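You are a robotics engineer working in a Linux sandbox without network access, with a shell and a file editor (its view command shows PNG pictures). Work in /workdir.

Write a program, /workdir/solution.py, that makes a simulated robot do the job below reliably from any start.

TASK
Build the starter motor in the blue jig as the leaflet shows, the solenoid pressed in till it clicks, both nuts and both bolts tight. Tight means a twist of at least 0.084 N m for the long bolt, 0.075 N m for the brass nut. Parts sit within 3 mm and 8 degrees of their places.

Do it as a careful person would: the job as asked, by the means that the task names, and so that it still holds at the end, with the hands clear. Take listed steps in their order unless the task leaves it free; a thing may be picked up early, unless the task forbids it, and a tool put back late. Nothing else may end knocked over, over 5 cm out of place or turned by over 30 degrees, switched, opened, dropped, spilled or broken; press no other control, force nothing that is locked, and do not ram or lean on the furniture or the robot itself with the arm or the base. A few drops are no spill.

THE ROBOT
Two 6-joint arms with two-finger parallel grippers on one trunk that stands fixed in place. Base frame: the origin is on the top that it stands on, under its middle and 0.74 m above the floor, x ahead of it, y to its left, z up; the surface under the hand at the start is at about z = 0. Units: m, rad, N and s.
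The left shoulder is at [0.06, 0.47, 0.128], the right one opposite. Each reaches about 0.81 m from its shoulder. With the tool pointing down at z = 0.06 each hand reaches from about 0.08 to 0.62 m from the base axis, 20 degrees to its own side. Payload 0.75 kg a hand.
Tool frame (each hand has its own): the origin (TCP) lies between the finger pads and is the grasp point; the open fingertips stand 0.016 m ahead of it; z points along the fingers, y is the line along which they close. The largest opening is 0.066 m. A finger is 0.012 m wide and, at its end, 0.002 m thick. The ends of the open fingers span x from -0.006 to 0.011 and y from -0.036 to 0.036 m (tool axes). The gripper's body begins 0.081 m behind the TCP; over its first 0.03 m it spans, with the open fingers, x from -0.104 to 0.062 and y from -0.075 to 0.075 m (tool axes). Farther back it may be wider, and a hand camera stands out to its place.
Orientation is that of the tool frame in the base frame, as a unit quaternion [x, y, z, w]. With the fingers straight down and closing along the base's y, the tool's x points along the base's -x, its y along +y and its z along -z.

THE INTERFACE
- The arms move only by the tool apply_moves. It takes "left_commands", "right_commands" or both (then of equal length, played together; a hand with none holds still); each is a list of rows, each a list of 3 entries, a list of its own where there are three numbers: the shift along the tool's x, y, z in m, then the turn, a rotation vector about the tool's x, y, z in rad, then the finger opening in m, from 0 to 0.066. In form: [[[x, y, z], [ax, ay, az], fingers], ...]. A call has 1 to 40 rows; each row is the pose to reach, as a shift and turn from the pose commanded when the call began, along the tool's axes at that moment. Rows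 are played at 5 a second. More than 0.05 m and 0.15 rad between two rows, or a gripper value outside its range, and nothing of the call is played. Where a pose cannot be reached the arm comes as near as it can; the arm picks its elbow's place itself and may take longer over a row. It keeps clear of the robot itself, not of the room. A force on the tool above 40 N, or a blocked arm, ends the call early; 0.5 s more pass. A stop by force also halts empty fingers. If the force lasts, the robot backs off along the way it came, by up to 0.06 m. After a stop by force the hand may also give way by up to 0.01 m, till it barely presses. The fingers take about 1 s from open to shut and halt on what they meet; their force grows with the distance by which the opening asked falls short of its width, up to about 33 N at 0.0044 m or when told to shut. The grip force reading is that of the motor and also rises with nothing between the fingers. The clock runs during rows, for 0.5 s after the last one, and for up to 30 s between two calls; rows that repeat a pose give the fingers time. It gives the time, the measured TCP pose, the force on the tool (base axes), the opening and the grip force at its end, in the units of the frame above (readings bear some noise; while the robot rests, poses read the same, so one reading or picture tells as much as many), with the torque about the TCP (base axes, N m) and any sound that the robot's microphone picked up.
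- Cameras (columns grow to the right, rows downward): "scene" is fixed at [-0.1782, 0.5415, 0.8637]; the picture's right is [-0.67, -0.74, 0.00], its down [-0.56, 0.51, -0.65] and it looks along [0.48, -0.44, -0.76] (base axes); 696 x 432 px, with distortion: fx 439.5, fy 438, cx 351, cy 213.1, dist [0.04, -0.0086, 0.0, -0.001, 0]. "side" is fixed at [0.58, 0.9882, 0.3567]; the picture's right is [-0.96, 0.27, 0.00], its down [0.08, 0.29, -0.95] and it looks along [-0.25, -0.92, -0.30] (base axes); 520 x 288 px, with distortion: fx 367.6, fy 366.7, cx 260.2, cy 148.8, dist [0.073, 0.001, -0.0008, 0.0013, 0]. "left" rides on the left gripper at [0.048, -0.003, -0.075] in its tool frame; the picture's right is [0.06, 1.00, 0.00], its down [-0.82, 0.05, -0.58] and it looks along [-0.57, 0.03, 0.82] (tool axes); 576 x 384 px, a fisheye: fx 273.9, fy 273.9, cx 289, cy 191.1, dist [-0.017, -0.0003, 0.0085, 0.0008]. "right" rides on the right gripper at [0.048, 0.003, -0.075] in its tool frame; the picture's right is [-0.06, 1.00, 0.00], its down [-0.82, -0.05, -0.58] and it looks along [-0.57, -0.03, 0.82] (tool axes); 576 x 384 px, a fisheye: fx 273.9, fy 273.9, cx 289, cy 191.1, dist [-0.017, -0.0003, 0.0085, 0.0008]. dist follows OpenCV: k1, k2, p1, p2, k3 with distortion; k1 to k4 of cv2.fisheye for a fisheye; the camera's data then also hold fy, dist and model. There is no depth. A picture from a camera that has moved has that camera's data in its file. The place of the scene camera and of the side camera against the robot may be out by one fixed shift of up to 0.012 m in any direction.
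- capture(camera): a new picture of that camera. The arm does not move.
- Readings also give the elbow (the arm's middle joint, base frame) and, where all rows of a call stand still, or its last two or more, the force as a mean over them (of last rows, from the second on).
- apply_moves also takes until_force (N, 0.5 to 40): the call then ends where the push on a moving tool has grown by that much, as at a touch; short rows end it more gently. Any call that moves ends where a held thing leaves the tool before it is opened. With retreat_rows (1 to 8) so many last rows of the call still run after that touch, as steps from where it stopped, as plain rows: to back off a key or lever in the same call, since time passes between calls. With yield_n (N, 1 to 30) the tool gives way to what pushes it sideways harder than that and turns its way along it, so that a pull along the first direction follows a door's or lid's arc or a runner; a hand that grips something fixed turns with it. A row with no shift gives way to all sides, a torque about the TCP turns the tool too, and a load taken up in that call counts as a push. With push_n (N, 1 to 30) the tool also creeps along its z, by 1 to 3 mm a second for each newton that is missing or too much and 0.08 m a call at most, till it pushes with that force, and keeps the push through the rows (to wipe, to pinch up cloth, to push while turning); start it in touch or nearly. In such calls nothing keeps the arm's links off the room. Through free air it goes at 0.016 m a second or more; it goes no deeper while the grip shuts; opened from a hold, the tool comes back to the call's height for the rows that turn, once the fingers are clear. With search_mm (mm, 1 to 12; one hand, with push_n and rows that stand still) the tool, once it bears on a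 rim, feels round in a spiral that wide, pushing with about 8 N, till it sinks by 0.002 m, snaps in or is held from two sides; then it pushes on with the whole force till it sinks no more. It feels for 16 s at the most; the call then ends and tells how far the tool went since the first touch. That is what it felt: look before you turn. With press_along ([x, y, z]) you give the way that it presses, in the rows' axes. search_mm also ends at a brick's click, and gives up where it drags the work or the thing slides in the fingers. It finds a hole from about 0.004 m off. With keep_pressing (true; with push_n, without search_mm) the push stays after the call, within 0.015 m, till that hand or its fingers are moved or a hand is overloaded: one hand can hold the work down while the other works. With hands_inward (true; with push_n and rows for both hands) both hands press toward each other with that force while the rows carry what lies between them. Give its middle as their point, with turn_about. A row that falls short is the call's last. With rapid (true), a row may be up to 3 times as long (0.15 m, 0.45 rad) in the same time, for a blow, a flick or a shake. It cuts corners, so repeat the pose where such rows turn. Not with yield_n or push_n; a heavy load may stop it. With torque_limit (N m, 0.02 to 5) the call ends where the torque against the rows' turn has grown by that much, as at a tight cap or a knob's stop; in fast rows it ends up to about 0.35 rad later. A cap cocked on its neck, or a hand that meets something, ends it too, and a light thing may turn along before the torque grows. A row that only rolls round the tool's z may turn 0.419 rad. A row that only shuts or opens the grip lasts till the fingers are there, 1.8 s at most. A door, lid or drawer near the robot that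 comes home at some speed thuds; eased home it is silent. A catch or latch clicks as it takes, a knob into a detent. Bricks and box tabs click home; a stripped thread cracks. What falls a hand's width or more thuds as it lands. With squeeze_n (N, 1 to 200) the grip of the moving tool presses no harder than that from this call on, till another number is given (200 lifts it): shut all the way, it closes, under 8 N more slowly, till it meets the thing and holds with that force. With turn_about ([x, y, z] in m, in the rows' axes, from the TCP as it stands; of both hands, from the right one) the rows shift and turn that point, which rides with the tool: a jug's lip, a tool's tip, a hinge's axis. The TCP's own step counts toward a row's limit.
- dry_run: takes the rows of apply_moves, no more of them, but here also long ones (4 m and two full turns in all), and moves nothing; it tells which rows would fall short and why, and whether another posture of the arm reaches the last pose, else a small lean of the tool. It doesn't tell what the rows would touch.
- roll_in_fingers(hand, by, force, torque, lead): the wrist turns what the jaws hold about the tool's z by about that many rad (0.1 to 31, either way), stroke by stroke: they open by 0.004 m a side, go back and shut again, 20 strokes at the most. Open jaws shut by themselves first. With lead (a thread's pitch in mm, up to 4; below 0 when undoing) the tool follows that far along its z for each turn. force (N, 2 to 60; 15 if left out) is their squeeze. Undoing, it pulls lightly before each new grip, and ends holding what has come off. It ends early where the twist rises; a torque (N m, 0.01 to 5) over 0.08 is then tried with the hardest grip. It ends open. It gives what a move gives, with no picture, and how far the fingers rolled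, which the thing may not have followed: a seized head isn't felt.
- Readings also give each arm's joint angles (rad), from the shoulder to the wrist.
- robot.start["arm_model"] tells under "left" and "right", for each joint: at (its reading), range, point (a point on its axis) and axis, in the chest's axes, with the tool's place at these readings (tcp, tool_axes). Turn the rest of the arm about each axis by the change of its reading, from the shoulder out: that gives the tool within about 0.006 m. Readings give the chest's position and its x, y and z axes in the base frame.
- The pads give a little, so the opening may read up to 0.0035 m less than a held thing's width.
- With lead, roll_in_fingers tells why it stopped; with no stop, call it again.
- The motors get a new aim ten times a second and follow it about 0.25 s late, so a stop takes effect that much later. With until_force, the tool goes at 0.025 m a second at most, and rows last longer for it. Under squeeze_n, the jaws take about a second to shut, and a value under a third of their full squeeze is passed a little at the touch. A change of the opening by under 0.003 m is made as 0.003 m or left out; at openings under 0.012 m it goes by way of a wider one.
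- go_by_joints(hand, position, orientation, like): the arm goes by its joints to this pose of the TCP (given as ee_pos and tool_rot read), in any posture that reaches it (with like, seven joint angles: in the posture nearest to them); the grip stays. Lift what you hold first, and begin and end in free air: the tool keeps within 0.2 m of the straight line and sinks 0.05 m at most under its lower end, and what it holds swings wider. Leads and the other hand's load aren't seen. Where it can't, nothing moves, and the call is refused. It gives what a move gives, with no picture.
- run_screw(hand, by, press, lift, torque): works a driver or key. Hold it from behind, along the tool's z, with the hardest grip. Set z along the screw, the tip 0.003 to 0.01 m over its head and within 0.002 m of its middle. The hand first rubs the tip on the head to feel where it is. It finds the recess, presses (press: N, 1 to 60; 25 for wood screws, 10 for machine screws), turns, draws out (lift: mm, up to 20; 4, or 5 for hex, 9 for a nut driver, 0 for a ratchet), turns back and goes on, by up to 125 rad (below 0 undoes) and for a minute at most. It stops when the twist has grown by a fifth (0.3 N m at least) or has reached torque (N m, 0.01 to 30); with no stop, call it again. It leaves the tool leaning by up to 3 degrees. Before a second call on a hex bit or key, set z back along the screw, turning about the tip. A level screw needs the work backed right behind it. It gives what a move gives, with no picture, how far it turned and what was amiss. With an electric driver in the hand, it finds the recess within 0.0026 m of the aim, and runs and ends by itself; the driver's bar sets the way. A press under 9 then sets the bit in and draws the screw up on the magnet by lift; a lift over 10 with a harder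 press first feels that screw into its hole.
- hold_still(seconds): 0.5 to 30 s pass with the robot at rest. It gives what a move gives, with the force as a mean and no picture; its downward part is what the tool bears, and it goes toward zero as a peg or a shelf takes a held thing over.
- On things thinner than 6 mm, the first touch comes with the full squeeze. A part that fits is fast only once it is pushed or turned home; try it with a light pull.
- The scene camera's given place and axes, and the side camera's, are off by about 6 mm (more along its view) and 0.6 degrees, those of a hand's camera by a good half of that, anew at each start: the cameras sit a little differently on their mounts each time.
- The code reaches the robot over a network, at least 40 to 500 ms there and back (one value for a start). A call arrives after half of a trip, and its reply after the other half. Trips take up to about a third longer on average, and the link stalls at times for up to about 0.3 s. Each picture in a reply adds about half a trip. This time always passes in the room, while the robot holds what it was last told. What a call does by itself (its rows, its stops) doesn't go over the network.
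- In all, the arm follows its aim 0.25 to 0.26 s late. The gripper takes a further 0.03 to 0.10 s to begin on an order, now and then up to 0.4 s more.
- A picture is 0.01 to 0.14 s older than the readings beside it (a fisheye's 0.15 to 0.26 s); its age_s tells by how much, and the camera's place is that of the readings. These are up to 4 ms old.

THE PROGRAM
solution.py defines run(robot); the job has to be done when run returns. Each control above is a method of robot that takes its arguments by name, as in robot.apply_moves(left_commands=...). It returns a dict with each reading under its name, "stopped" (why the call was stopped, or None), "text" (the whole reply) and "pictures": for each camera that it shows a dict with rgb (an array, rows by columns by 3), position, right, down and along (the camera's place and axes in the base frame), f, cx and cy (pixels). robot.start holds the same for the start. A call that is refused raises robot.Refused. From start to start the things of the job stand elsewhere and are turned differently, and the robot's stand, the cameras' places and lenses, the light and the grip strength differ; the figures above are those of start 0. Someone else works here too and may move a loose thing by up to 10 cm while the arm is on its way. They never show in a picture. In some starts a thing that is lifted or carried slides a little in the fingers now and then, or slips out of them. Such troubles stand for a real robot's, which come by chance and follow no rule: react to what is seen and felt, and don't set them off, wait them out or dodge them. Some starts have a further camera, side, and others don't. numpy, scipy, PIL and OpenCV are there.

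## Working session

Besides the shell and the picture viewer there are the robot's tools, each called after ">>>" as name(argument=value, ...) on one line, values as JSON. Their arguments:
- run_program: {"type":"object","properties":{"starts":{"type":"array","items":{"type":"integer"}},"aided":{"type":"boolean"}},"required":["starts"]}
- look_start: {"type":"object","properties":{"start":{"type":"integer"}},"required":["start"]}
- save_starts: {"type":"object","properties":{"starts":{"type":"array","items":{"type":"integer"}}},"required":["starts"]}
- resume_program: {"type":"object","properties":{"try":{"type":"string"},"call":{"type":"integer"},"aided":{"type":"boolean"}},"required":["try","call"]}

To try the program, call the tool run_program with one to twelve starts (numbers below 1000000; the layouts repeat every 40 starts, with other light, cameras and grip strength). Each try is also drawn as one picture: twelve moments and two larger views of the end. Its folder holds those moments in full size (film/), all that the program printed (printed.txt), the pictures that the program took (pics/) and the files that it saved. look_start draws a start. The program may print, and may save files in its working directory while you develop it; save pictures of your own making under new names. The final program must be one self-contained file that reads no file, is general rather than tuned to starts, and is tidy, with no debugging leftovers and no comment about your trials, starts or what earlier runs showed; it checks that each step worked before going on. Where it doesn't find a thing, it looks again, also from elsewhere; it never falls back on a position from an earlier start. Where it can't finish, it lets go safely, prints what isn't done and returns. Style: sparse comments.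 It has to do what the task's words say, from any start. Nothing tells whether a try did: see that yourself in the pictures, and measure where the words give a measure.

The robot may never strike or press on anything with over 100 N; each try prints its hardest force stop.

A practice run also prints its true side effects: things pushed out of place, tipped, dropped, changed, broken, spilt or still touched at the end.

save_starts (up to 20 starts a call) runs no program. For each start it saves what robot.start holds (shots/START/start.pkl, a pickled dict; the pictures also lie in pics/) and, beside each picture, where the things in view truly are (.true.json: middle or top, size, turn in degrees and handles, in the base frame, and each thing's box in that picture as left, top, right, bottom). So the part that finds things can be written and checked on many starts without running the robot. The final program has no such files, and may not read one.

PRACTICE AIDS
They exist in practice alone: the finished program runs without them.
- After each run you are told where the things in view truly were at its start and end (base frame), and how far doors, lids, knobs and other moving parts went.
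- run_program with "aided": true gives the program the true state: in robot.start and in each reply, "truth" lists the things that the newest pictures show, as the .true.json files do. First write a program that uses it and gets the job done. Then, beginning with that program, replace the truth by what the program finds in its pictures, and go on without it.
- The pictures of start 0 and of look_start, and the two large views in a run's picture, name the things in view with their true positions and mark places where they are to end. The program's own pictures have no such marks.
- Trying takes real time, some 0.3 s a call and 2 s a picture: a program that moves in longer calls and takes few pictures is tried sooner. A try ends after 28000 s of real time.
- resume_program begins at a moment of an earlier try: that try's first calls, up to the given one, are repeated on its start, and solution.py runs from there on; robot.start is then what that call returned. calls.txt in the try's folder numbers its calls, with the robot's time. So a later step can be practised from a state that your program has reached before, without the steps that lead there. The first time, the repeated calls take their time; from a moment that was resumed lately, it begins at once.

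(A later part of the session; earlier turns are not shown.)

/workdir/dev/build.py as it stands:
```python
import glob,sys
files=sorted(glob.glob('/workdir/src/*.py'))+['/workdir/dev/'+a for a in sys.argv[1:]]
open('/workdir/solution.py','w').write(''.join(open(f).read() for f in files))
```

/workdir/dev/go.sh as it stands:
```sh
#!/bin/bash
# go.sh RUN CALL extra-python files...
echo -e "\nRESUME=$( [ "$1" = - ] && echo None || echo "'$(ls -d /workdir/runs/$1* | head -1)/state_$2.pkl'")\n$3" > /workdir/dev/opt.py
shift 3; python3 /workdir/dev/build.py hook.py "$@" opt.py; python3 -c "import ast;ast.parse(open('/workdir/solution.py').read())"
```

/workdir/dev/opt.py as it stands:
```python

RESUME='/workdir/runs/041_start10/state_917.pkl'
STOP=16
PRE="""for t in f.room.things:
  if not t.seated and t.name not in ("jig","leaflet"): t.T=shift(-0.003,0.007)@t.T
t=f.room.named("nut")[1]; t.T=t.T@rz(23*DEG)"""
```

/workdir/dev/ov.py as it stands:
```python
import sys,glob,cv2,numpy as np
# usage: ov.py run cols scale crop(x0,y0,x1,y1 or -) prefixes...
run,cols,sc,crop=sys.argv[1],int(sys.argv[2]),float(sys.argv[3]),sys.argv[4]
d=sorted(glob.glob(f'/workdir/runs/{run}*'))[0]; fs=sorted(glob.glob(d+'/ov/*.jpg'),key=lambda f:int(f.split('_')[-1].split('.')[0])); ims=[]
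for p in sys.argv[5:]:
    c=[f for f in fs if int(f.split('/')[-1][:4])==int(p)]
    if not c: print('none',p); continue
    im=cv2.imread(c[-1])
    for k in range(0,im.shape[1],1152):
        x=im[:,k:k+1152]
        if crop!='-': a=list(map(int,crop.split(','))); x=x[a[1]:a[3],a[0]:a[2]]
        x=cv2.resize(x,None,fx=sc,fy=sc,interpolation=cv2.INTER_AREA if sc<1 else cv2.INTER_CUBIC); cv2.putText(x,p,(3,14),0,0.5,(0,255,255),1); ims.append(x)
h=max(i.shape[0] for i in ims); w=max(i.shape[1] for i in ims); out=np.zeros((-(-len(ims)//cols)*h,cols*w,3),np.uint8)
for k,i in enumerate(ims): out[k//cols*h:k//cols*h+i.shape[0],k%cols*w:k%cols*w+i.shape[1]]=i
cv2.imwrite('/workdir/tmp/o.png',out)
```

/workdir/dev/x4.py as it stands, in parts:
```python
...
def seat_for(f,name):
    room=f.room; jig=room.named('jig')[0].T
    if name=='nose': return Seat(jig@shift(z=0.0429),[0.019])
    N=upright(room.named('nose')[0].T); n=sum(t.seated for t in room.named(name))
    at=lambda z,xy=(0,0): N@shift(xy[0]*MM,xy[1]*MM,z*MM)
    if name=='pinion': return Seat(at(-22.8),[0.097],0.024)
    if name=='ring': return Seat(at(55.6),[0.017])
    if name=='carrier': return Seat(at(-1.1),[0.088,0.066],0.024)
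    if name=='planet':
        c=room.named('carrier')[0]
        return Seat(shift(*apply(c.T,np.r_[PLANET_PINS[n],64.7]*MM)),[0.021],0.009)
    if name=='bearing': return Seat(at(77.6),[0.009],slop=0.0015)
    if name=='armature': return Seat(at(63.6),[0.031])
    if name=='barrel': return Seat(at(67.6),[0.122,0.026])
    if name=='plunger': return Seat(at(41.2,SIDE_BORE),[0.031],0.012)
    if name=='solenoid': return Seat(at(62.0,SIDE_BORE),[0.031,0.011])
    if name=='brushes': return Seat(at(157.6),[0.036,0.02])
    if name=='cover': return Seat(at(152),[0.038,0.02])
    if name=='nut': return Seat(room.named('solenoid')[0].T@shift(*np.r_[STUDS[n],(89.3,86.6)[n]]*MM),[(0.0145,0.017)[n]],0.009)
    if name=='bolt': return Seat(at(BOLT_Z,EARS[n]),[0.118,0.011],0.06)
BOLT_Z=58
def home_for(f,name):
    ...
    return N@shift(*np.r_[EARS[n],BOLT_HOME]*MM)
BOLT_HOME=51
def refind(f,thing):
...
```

>>> resume_program(try="041_start10", call=917, aided=true)

```text
start 10: the program ran to its end; ended at 1433 s after 165 calls; force stops 0; side effects: none; picture: runs/043_start10/film.png
truly, at the start (base frame, m): nose casting middle [0.315, 0.212, 0.035], turned -102.0 degrees; pinion clutch middle [0.567, 0.224, 0.038], turned -176.0 degrees; ring gear middle [0.583, 0.362, 0.013], turned -61.0 degrees; planet carrier middle [0.252, 0.357, 0.038], turned 127.0 degrees; planet gear middle [0.239, 0.086, 0.006], turned -24.0 degrees; planet gear middle [0.184, 0.111, 0.006], turned 162.0 degrees; planet gear middle [0.206, 0.251, 0.006], turned 96.0 degrees; bearing plate middle [0.442, 0.015, 0.005], turned 166.0 degrees; armature middle [0.472, 0.42, 0.06], turned -100.0 degrees; magnet barrel middle [0.583, -0.402, 0.045], turned 69.0 degrees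; solenoid plunger middle [0.224, -0.331, 0.022], turned -32.0 degrees; brush plate middle [0.252, -0.21, 0.016], turned -154.0 degrees; brush cover middle [0.19, -0.082, 0.02], turned -88.0 degrees; new solenoid middle [0.398, -0.414, 0.026], turned 106.0 degrees; long bolt middle [0.478, -0.195, 0.071], turned -111.0 degrees; long bolt middle [0.463, -0.236, 0.071], turned -111.0 degrees
truly, at the end (base frame, m): nose casting middle [0.323, -0.045, 0.079], turned -90.0 degrees; armature middle [0.325, -0.03, 0.167], turned -73.0 degrees; magnet barrel middle [0.325, -0.03, 0.155], turned 127.0 degrees; brush plate middle [0.324, -0.051, 0.198], turned -91.0 degrees; brush cover middle [0.324, -0.03, 0.22], turned -91.0 degrees; new solenoid middle [0.325, -0.095, 0.153], turned -90.0 degrees; long bolt middle [0.478, -0.195, 0.071], turned -111.0 degrees; long bolt middle [0.463, -0.236, 0.071], turned -111.0 degrees; brass nut middle [0.341, -0.097, 0.19], turned 91.0 degrees; brass nut middle [0.309, -0.097, 0.188], turned 65.0 degrees; shaft block middle [0.48, 0.24, 0.021], turned -90.0 degrees; square block middle [0.296, -0.234, 0.012], turned -101.0 degrees; bolt block middle [0.471, -0.216, 0.021], turned -111.0 degrees; starter leaflet middle [0.644, -0.034, 0.133], turned -89.0 degrees
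```

```bash
cd /workdir; grep -v "centre\|reply" runs/043_start10/log.txt | cut -c1-170
```

```text
[917 0s] CHECKPOINT nut 917 real 2 wait 0 cpu 1
[917 0s] plan left [np.int64(16), np.int64(0)] True -1.19 -0.80 [ 0. 20.]
[920 1198s] locate nut [-0.5  0.4 -1.6] [ 0.7 -0.5  0.1] tool [ 0.3 -0.2  0.3 -0.1  0.2  0.1] 0.56
[922 1199s] locate nut [-0.  -0.2  1. ] [0.3 0.2 0.2] tool [ 0.1 -0.3  1.5  0.1  0.  -0. ] 0.59
[923 1201s] at grasp [-0.4  0.1  0.4  0.3 -0.1 -0.1] [-2.7  3.5  2. ]
[925 1203s] gap 12.00 12.80 33.00 [-0.3  0.3  0.9  0.3 -0.1 -0.1]
[926 1205s] lifted [-0.6 -0.3 -2.5] [ 0.  -1.8 -3.9] 12.00
[927 1205s] held nut [-0.  -1.  -0.7 -0.6 -2.   1.2] 0.72/0.00 tool [0. 0. 0. 0. 0. 0.]
[927 1205s] insert -0.08 [0. 6.]
[930 1215s] route True 40 tilt 0.00 [-0.7  0.3  1.9 -1.   0.7  1.7] [-1.2  0.5  1.   0.   1.  -0.1] 2.45
[935 1223s] held nut [ 0.6  1.9  0.9 -0.2  2.5 -2.2] 0.66/0.42 0.60/0.58 tool [-1.3 -0.7  2.  -0.9  1.2  0.5]
[935 1223s]   gate [-1.2  0.3  0.8] [ 0.5  1.4 -2. ]
[938 1227s]   lower 8.50 [-0.1  0.   2.6] [ 1.6 -2.   3.4] 12.00
[939 1229s]   lower 0.00 [ 0.5 -1.4  0. ] [ 1.1 -2.3 10.7] 12.00
[941 1229s] held nut [ 0.  -0.4 -0.2  0.7 -3.3 -0.9] 0.65/0.43 0.56/0.58 tool [ 0.7  0.6 -1.4  0.9 -0.1 -0.8]
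[941 1229s] down [-0.2 -0.4  0.5  0.4 -1.9 -1.3]
[946 1233s] inspect nut [-0.5 -0.6  1.2 -1.9  0.3  0.9] 0.68 0.55
[946 1233s] CHECKPOINT placed 946 real 49 wait 41 cpu 7
[946 1233s] driver 1 0.00 0.15
[952 1252s]   look 8.40 [  0.5   0.4   8.2  -1.2  -2.  152.1] tool [ 1.7 -0.3  0.4  0.1 -0.1 -0.2] 0.73 0.56 [(0.195, 61.0)]
[961 1266s] stroke -125.83 164.17 289.52 False 12.40 [-1.6 -4.2 -3.2] 0.82
[964 1267s]   look 7.20 [  0.4   0.2   7.2  -0.1  -0.1 -16.5] tool [ 0.3  0.1 -1.   0.2  0.3 -0.1] 0.59 0.49 [(0.194, 134.0)]
[969 1280s] stroke -137.07 162.93 299.20 False 12.40 [-2.  -2.5 -0.6] 2.75
[972 1281s]   look 6.19 [  0.3   0.2   6.3   0.   -0.1 -16.5] tool [-0.1 -0.1 -0.4 -0.  -0.   0.1] 0.58 0.44 [(0.193, -165.0)]
[975 1293s] stroke -137.15 162.85 299.20 False 12.40 [ 1.1  2.5 -0.2] 3.87
[978 1294s]   look 5.27 [  0.3   0.3   5.1   0.   -0.1 -13.9] tool [-0.   0.   0.2  0.   0.  -0.1] 0.62 0.42 [(0.192, -105.0)]
[982 1306s] stroke -139.61 160.39 299.08 False 12.60 [-2.1 -4.6 -3.1] 2.35
[985 1306s]   look 4.03 [  0.5   0.1   3.1   0.1  -0.  -13.6] tool [-0.1  0.1  0.6  0.1  0.   0.2] 0.65 0.33 [(0.191, -43.0)]
[988 1318s] stroke -140.11 159.89 299.20 False 12.60 [-0.3 -0.2 -0.4] 3.50
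[991 1319s]   look 2.03 [ -0.    0.4   3.5   0.    0.  -11.1] tool [ 0.3  0.  -0.3 -0.1 -0.1 -0.2] 0.67 0.47 [(0.19, 18.0)]
[994 1330s] stroke -142.43 157.57 299.20 False 12.40 [1.4 1.9 0.5] 3.82
[997 1332s]   look 2.42 [ 0.1  0.4  2.5  0.  -0.1 -8.5] tool [ 0.1  0.1 -0.2  0.  -0.  -0.1] 0.59 0.44 [(0.189, 80.0)]
[1001 1344s] stroke -144.94 155.06 298.97 False 12.40 [-0.3  0.7 -0.3] 3.01
[1004 1345s]   look 1.50 [-0.3  0.2  1.8  0.  -0.1 -6.4] tool [-0.2 -0.4  0.7  0.1 -0.   0. ] 0.67 0.46 [(0.188, 142.0)]
[1012 1360s]   tighten False -9.91 12.00 -0.03
[1013 1361s]   tighten False -7.79 12.00 -0.01
[1013 1361s] stroke -87.11 162.89 78.90 True 12.00 [-1.1 -1.8 -0.4] 5.05
[1016 1362s]   look 1.54 [  0.3  -0.2   1.3   0.2  -0.  156.6] tool [ 0.2 -0.5 -0.4 -0.1  0.5  0.3] 0.68 0.45 [(0.188, 65.0)]
[1017 1364s] SCREWED True
[1017 1364s] TRUTH [([0.341, -0.097, 0.19], 91.0, 0), ([0.309, -0.097, 0.188], 65.0, 0)]
[1017 1364s] CHECKPOINT cover 1017 real 240 wait 226 cpu 13
[1017 1364s] plan right [np.int64(10), np.int64(3)] True -0.78 -0.40 [ 0. 20.]
[1021 1372s] locate cover [ 0.2 -0.4  0. ] [-0.2 -0.4 -0.3] tool [-0.6 -0.1 -1.5 -0.1  0.   0. ] 0.71
[1023 1374s] locate cover [ 0.1  0.1 -0.1] [0.1 0.1 0. ] tool [-0.1  0.5  0.2 -0.   0.  -0. ] 0.74
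[1025 1376s] at grasp [-0.5  0.3 -0.1  0.1  0.  -0.1] [-1.6 -5.2 -0.6]
[1028 1380s] gap 18.90 20.20 30.80 [-0.7  1.5 -0.1 -0.1  0.1 -0.1]
[1029 1382s] lifted [-1.2  0.5 -0.8] [ 0.3  0.7 -5.4] 18.90
[1030 1382s] held cover [ 0.6 -0.2 -0.2  0.2  0.4 -0.1] 0.70/0.00 tool [-0.  0.  0.  0.  0.  0.]
[1030 1382s] insert -0.00 [0. 6.]
[1032 1384s] route True 44 tilt 0.00 [ 1.3  0.1  2.  -0.1  0.6  0.3] [ 1.   0.4  0.9 -0.   1.5 -0. ] 0.90
[1040 1394s] held cover [ 0.2 -0.   0.1  0.1 -0.6 -0.1] 0.65/0.56 0.61/0.62 tool [-0.1 -2.7  0.5 -0.5 -0.   0. ]
[1040 1394s]   gate [ 1.2  1.7 -2.5] [-0.3 -0.7  0.1]
[1043 1395s] held cover [-0.  -0.  -0.  -0.1  0.   0.1] 0.65/0.55 0.60/0.60 tool [ 0.7 -0.5  0.2  0.1  0.1 -0.1]
[1043 1395s]   gate [ 0.4  0.2 -0.5] [-0.1 -0.   0.1]
[1045 1398s]   lower 9.14 [-0.1  0.4  0.3] [5.4 9.3 4.5] 18.90
[1046 1400s]   lower 0.00 [ 0.2 -0.2  0.2] [ 4.8 10.6  3.3] 18.90
[1048 1400s] held cover [ 0.1  0.1  0.   0.2 -0.2 -0.1] 0.66/0.55 0.64/0.66 tool [-0.3  0.4  0.  -0.3 -0.2 -0.6]
[1048 1400s]   gate [-0.4  0.   0.3] [0.3 0.2 0.3]
[1053 1405s]   lower 9.66 [ 0.  -0.6  1.2] [4.3 8.3 2.9] 18.90
[1054 1406s]   lower 0.00 [0.6 0.  4.8] [4.3 7.6 8.3] 18.90
[1054 1406s]   caught 4.82 [0.6 0. ] next [-0.4 -0.1]
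[1056 1409s]   lower 0.00 [1.4 1.4 4.9] [ 1.7  3.  13.5] 18.70
[1056 1409s]   caught 4.92 [1.  1.3] next [-0.4 -0.1]
[1061 1414s]   lower 0.00 [0.5 1.1 4.8] [4.9 8.1 8.3] 18.70
[1061 1414s]   caught 4.80 [0.1 1. ] next [-0.4 -0.1]
[1063 1417s]   lower 0.00 [1.  0.9 4.6] [4.3 7.7 7.2] 18.70
[1063 1417s]   caught 4.56 [0.6 0.8] next [-0.4 -0.1]
[1068 1420s] held cover [ 0.5 -0.3  0.3 -0.5 -0.9 -2.1] 0.62/0.57 0.62/0.67 tool [-0.5 -0.2 -0.9 -0.   0.   0.4]
[1068 1420s]   gate [ 0.1 -0.1  1.6] [-0.3 -0.9 -2.5]
[1071 1424s]   lower 0.00 [0.4 0.2 6.1] [3.9 7.1 8.3] 18.90
[1071 1424s]   caught 6.05 [-0.   0.1] next [-0.8 -0.1]
[1073 1426s]   lower 0.00 [0.9 0.2 5.8] [3.9 7.8 8.1] 18.70
[1073 1426s]   caught 5.84 [0.2 0.1] next [-0.8 -0.2]
[1074 1427s] STUCK
[1075 1429s]   lower 0.00 [0.2 0.6 5.7] [4.2 7.7 8.2] 18.70
[1077 1429s] held cover [ 0.5 -0.3  0.1 -0.6 -0.8 -1.1] 0.64/0.54 0.61/0.68 tool [-0.2 -0.6  0.7 -0.1  0.1  0.1]
[1077 1429s] down [-0.3  0.4  5.3 -0.1  0.4 -1.1]
[1082 1433s] inspect cover [-0.   0.4  5.3 -0.5 -0.3 -1.1] 0.68 0.64
[1082 1433s] TRUTH [([0.324, -0.03, 0.22], -91.0, 0)]
[1082 1433s] CHECKPOINT end 1082 real 328 wait 307 cpu 19
```

View /workdir/runs/043_start10/film.png

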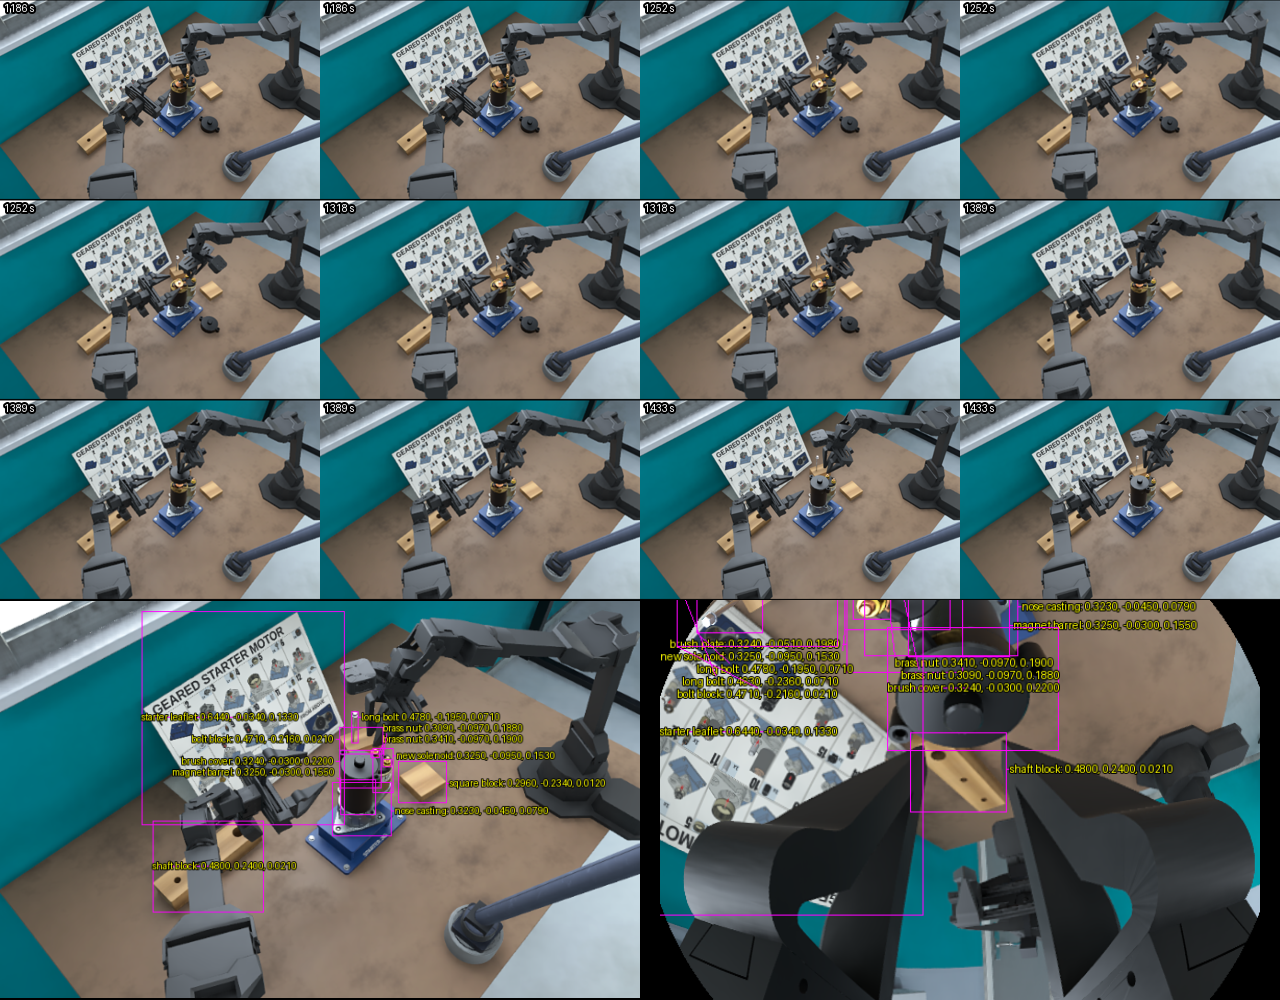

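```bash
cd /workdir; python3 dev/ov.py 043 2 1.5 300,0,850,420 1077 1082; cat dev/leaf.py; ls tmp | tr '\n' ' '
```

```text
from util import *
fs=sorted(glob.glob('../runs/006_start10/pics/0[0-9][0-9]_*.png'))
fs=[f for f in fs if '/000' not in f]
b=np.array([0.535,0,0]); up=np.array([0.15,0,0.25]); up/=np.linalg.norm(up)
ys=np.repeat([0.17,0.10,0.04,-0.03,-0.09,-0.15],3)
out=[]
for f,y in zip(fs,ys):
    p=loadpic(f)
    c=p['position']; n=np.array([-up[2],0,up[0]]); d=ray(p,np.array([289,100.])); X0=c+d*((b-c)@n)/(d@n)
    u,v=np.meshgrid(np.arange(-0.05,0.05,0.00025),np.arange(-0.045,0.045,0.00025))
    X=X0+u[...,None]*[0,-1,0]-v[...,None]*up
    uv=project(p,X).astype(np.float32)
    out.append(cv2.remap(p['rgb'],uv[...,0],uv[...,1],cv2.INTER_CUBIC))
save('o',tile([out[i] for i in [0,3,6,1,4,7,2,5,8]],3))
save('o2',tile([out[i+9] for i in [0,3,6,1,4,7,2,5,8]],3))
a.py lay.py lay2.py models.bak o.png o2.png poses.pkl scene0.png scene1.png scene2.png scene3.png t.py 
```

View /workdir/tmp/o.png

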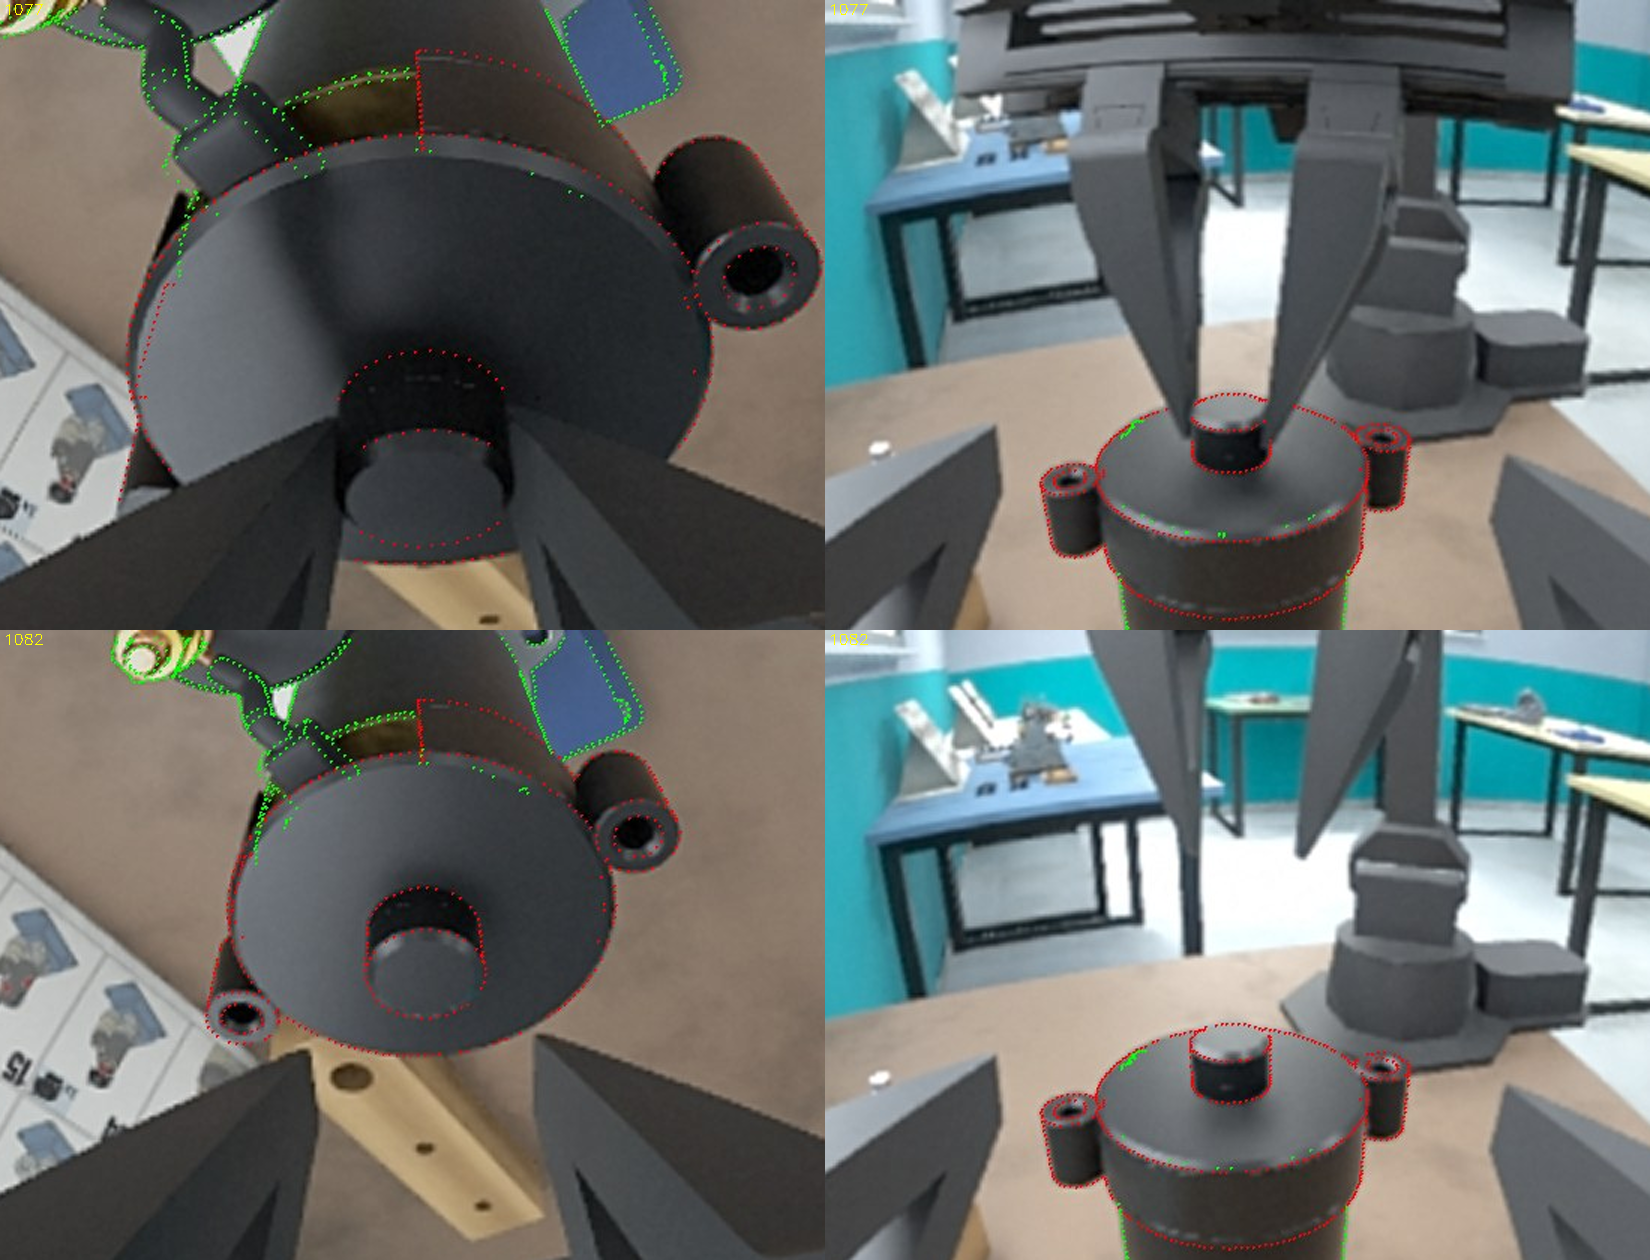

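```bash
cd /workdir; cat runs/043_start10/met.txt | cut -c1-200 | grep -i "cover\|bolt\|nut"; sed -i 's/Seat(at(152),\[0.038,0.02\])/Seat(at(157.4),[0.033,0.015])/; s/Seat(at(BOLT_Z,EARS\[n\]),\[0.118,0.011\],0.06)/Seat(at(BOLT_Z,EARS[n]),[0.124,0.008])/; s/^BOLT_Z=58/BOLT_Z=62/; s/^BOLT_HOME=51/BOLT_HOME=56.5/' dev/x4.py; dev/go.sh 043 1082 'STOP=17\nPLACE_ONLY=True' x4.py
```

```text
{'name': 'brush cover', 'centre': [0.19, -0.082, 0.02], 'size': [0.071, 0.099, 0.039], 'yaw': -88.0, 'tilt': 0, 'foot_top_z': [0.0, 0.039]}
{'name': 'long bolt', 'centre': [0.478, -0.195, 0.071], 'size': [0.013, 0.013, 0.134], 'yaw': -111.0, 'tilt': 1, 'foot_top_z': [0.004, 0.139]}
{'name': 'brass nut', 'centre': [0.341, -0.096, 0.19], 'size': [0.017, 0.017, 0.009], 'yaw': 91.0, 'tilt': 0, 'foot_top_z': [0.186, 0.195]}
{'name': 'bolt block', 'centre': [0.471, -0.216, 0.021], 'size': [0.09, 0.056, 0.042], 'yaw': -111.0, 'tilt': 0, 'foot_top_z': [0.0, 0.042]}
```

>>> resume_program(try="043_start10", call=1082, aided=true)

```text
start 10: the program ran to its end; ended at 1510 s after 78 calls; force stops 0; side effects: none; picture: runs/044_start10/film.png
truly, at the start (base frame, m): nose casting middle [0.315, 0.212, 0.035], turned -102.0 degrees; pinion clutch middle [0.567, 0.224, 0.038], turned -176.0 degrees; ring gear middle [0.583, 0.362, 0.013], turned -61.0 degrees; planet carrier middle [0.252, 0.357, 0.038], turned 127.0 degrees; planet gear middle [0.239, 0.086, 0.006], turned -24.0 degrees; planet gear middle [0.184, 0.111, 0.006], turned 162.0 degrees; planet gear middle [0.206, 0.251, 0.006], turned 96.0 degrees; bearing plate middle [0.442, 0.015, 0.005], turned 166.0 degrees; armature middle [0.472, 0.42, 0.06], turned -100.0 degrees; magnet barrel middle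 [0.583, -0.402, 0.045], turned 69.0 degrees; solenoid plunger middle [0.224, -0.331, 0.022], turned -32.0 degrees; brush plate middle [0.252, -0.21, 0.016], turned -154.0 degrees; brush cover middle [0.19, -0.082, 0.02], turned -88.0 degrees; new solenoid middle [0.398, -0.414, 0.026], turned 106.0 degrees; long bolt middle [0.478, -0.195, 0.071], turned -111.0 degrees; long bolt middle [0.463, -0.236, 0.071], turned -111.0 degrees
truly, at the end (base frame, m): nose casting middle [0.324, -0.045, 0.079], turned -90.0 degrees; armature middle [0.325, -0.03, 0.167], turned -72.0 degrees; magnet barrel middle [0.325, -0.03, 0.155], turned 128.0 degrees; brush plate middle [0.325, -0.051, 0.198], turned -89.0 degrees; brush cover middle [0.325, -0.03, 0.22], turned -75.0 degrees; new solenoid middle [0.326, -0.094, 0.153], turned -89.0 degrees; long bolt middle [0.367, -0.03, 0.173], turned -98.0 degrees; long bolt middle [0.463, -0.235, 0.071], turned -110.0 degrees; brass nut middle [0.342, -0.096, 0.19], turned 91.0 degrees; brass nut middle [0.31, -0.096, 0.188], turned 65.0 degrees; shaft block middle [0.48, 0.24, 0.021], turned -90.0 degrees; starter leaflet middle [0.644, -0.034, 0.133], turned -89.0 degrees; square block middle [0.296, -0.234, 0.012], turned -101.0 degrees; bolt block middle [0.471, -0.215, 0.021], turned -110.0 degrees
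```

```bash
cd /workdir; grep -v "centre\|reply" runs/044_start10/log.txt | cut -c1-170
```

```text
[1082 0s] CHECKPOINT bolt 1082 real 310 wait 0 cpu 1
[1082 0s] plan right [np.int64(12), np.int64(1)] True -0.80 -0.80 [ 0. 20.]
[1085 1438s] locate bolt [ -0.5  -0.9 -26.1] [-1.8  0.3  0.1] tool [ 1.   0.2  0.4 -0.3 -0.  -0. ] 0.62
[1088 1441s] locate bolt [ 0.3  0.  -2.6] [0.6 0.1 0.2] tool [-1.1  1.1  2.3 -0.1 -0.2 -0. ] 0.63
[1092 1446s] at grasp [-0.6  0.3 -0.4 -0.  -0.1  0.1] [4.1 2.4 0. ]
[1094 1448s] gap 9.90 10.40 32.90 [ 1.7  0.8  0.  -0.4  0.2  0.2]
[1095 1449s] lifted [-0.2  0.7 -0.4] [ 2.1  0.5 -4.5] 9.90
[1096 1449s] held bolt [-1.4  2.   1.7  0.8  0.5 -0.2] 0.67/0.00 tool [0. 0. 0. 0. 0. 0.]
[1096 1449s] insert -0.00 [0. 6.]
[1098 1452s] route True 41 tilt 0.00 [ 0.6  0.   1.8  0.1  0.5 -0.3] [ 1.   0.3  0.8 -0.2  1.4  0.2] 0.28
[1103 1458s] held bolt [ 1.5  0.6  0.2  0.3 -0.9 -0.3] 0.61/0.00 0.64/0.63 tool [-6.8 -1.1  3.6 -0.3 -0.4  0.3]
[1103 1458s]   gate [-6.8  0.1  0.8] [ 0.1 -0.8 -0.2]
[1106 1460s] held bolt [ 2.1 -0.4  0.4 -0.2 -0.3 -0.4] 0.64/0.00 0.71/0.63 tool [-2.6  0.8  1.6 -0.1 -0.3  0.1]
[1106 1460s]   gate [-1.7 -0.8  0.8] [-0.2 -0.1 -0.5]
[1108 1462s]   lower 104.71 [ 3.9 -2.4  8.5] [4.7 5.9 7.6] 9.90
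[1108 1462s]   caught 113.24 [ 3.9 -2.4] next [-0.   0.1]
[1113 1467s]   lower 105.25 [-0.4 -0.2  8.4] [2.8 7.7 9.5] 9.90
[1113 1467s]   caught 113.66 [-0.5 -0.1] next [0.3 0.2]
[1115 1470s]   lower 105.53 [1.  1.4 8. ] [3.8 6.8 9.6] 9.90
[1115 1470s]   caught 113.52 [1.3 1.5] next [0.3 0.2]
[1117 1473s]   lower 105.07 [1.2 1.2 8.4] [3.9 6.8 9. ] 9.90
[1117 1473s]   caught 113.50 [1.5 1.4] next [0.3 0.2]
[1120 1474s] held bolt [-5.3 -0.9  0.4 -0.4  2.5  0.1] 0.63/0.00 0.65/0.45 tool [-0.8  3.5  1.4 -0.  -0.4 -0.1]
[1120 1474s]   gate [-8.6 -4.7 -0.5] [-0.3  3.2  0.3]
[1123 1476s] held bolt [ 0.9 -0.1  0.2 -0.1 -0.3 -0.8] 0.61/0.00 0.72/0.45 tool [-2.2  1.8  0.1  0.1 -0.4 -0.1]
[1123 1476s]   gate [-2.  -2.   1.9] [-0.2  0.3 -0.8]
[1126 1477s] held bolt [ 0.4 -0.1 -0.  -0.  -0.2  0. ] 0.62/0.00 0.63/0.44 tool [-0.4  1.   0.3  0.2 -0.3 -0.2]
[1126 1477s]   gate [-1.  -0.7 -0.7] [ 0.2  0.1 -0.1]
[1128 1480s]   lower 106.32 [ 1.  -0.6 -0.5] [4.6 8.2 5.4] 9.90
[1129 1481s]   lower 94.08 [ 1.1 -0.4  0.4] [5.4 8.  5.7] 9.90
[1130 1483s]   lower 82.65 [ 1.  -0.1  1.1] [5.  8.  4.4] 9.90
[1131 1484s]   lower 71.81 [ 1.3 -0.4 -0.3] [4.8 7.  4.3] 9.90
[1132 1485s]   lower 59.57 [1.9 0.2 1.5] [4.2 6.7 2.8] 9.90
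[1133 1487s]   lower 50.92 [1.5 0.2 0.3] [5.  8.6 4.3] 9.90
[1134 1488s]   lower 40.98 [ 1.5 -0.2 -0.1] [5.3 7.9 3.1] 9.90
[1135 1490s]   lower 30.69 [ 1.4 -0.4  0.8] [4.9 6.8 2.4] 9.90
[1136 1491s]   lower 21.01 [ 0.9 -0.9  0.3] [4.7 7.4 2.7] 9.90
[1137 1492s]   lower 10.65 [ 1.5 -0.9  0.4] [3.1 4.4 1.1] 9.90
[1138 1494s]   lower 0.00 [ 1.6 -1.5  0.3] [4.7 7.7 2.1] 9.90
[1140 1494s] held bolt [ 3.  -5.7  0.8 -2.4 -0.4  1.8] 0.59/0.14 0.35/0.43 tool [ 3.4 -2.4  1.7  0.9  0.4 -0.1]
[1140 1494s]   gate [ 4.9  0.9 -2.5] [-1.6 -0.7  0.6]
[1146 1498s] held bolt [-4.7 -0.5  0.1 -0.2  2.1 -0.1] 0.58/0.25 0.40/0.43 tool [ 9.3 -2.2  5.5  0.2  0.8  1.2]
[1146 1498s]   gate [  1.9   3.1 -10.9] [-0.6  1.3 -1.3]
[1151 1502s] held bolt [-17.4   6.   -0.9   2.1   5.7  -2.5] 0.63/0.50 0.51/0.58 tool [  3.8  -3.6 -14.1  -0.8   1.5  -0.5]
[1151 1502s]   gate [-1.6  6.9  8. ] [ 1.6  4.2 -1.6]
[1153 1506s]   lower 0.00 [1.8 0.4 0.9] [-1.9 -1.9 11.5] 9.90
[1155 1506s] held bolt [ 2.2 -1.8 -0.5 -0.7 -1.   2.3] 0.60/0.52 0.51/0.56 tool [-0.6  0.1 -0.5  0.1  0.2 -0.9]
[1155 1506s] down [ 0.8  0.6  1.2 -0.2 -0.7  3. ]
[1160 1510s] inspect bolt [ 0.3  0.1  1.  -0.4 -0.2  3.8] 0.65 0.56
[1160 1510s] CHECKPOINT placed 1160 real 446 wait 132 cpu 6
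```

```bash
cd /workdir; python3 dev/ov.py 044 4 0.45 - 1096 1106 1126 1140 1146 1151 1160
```

```text
(no output)
```

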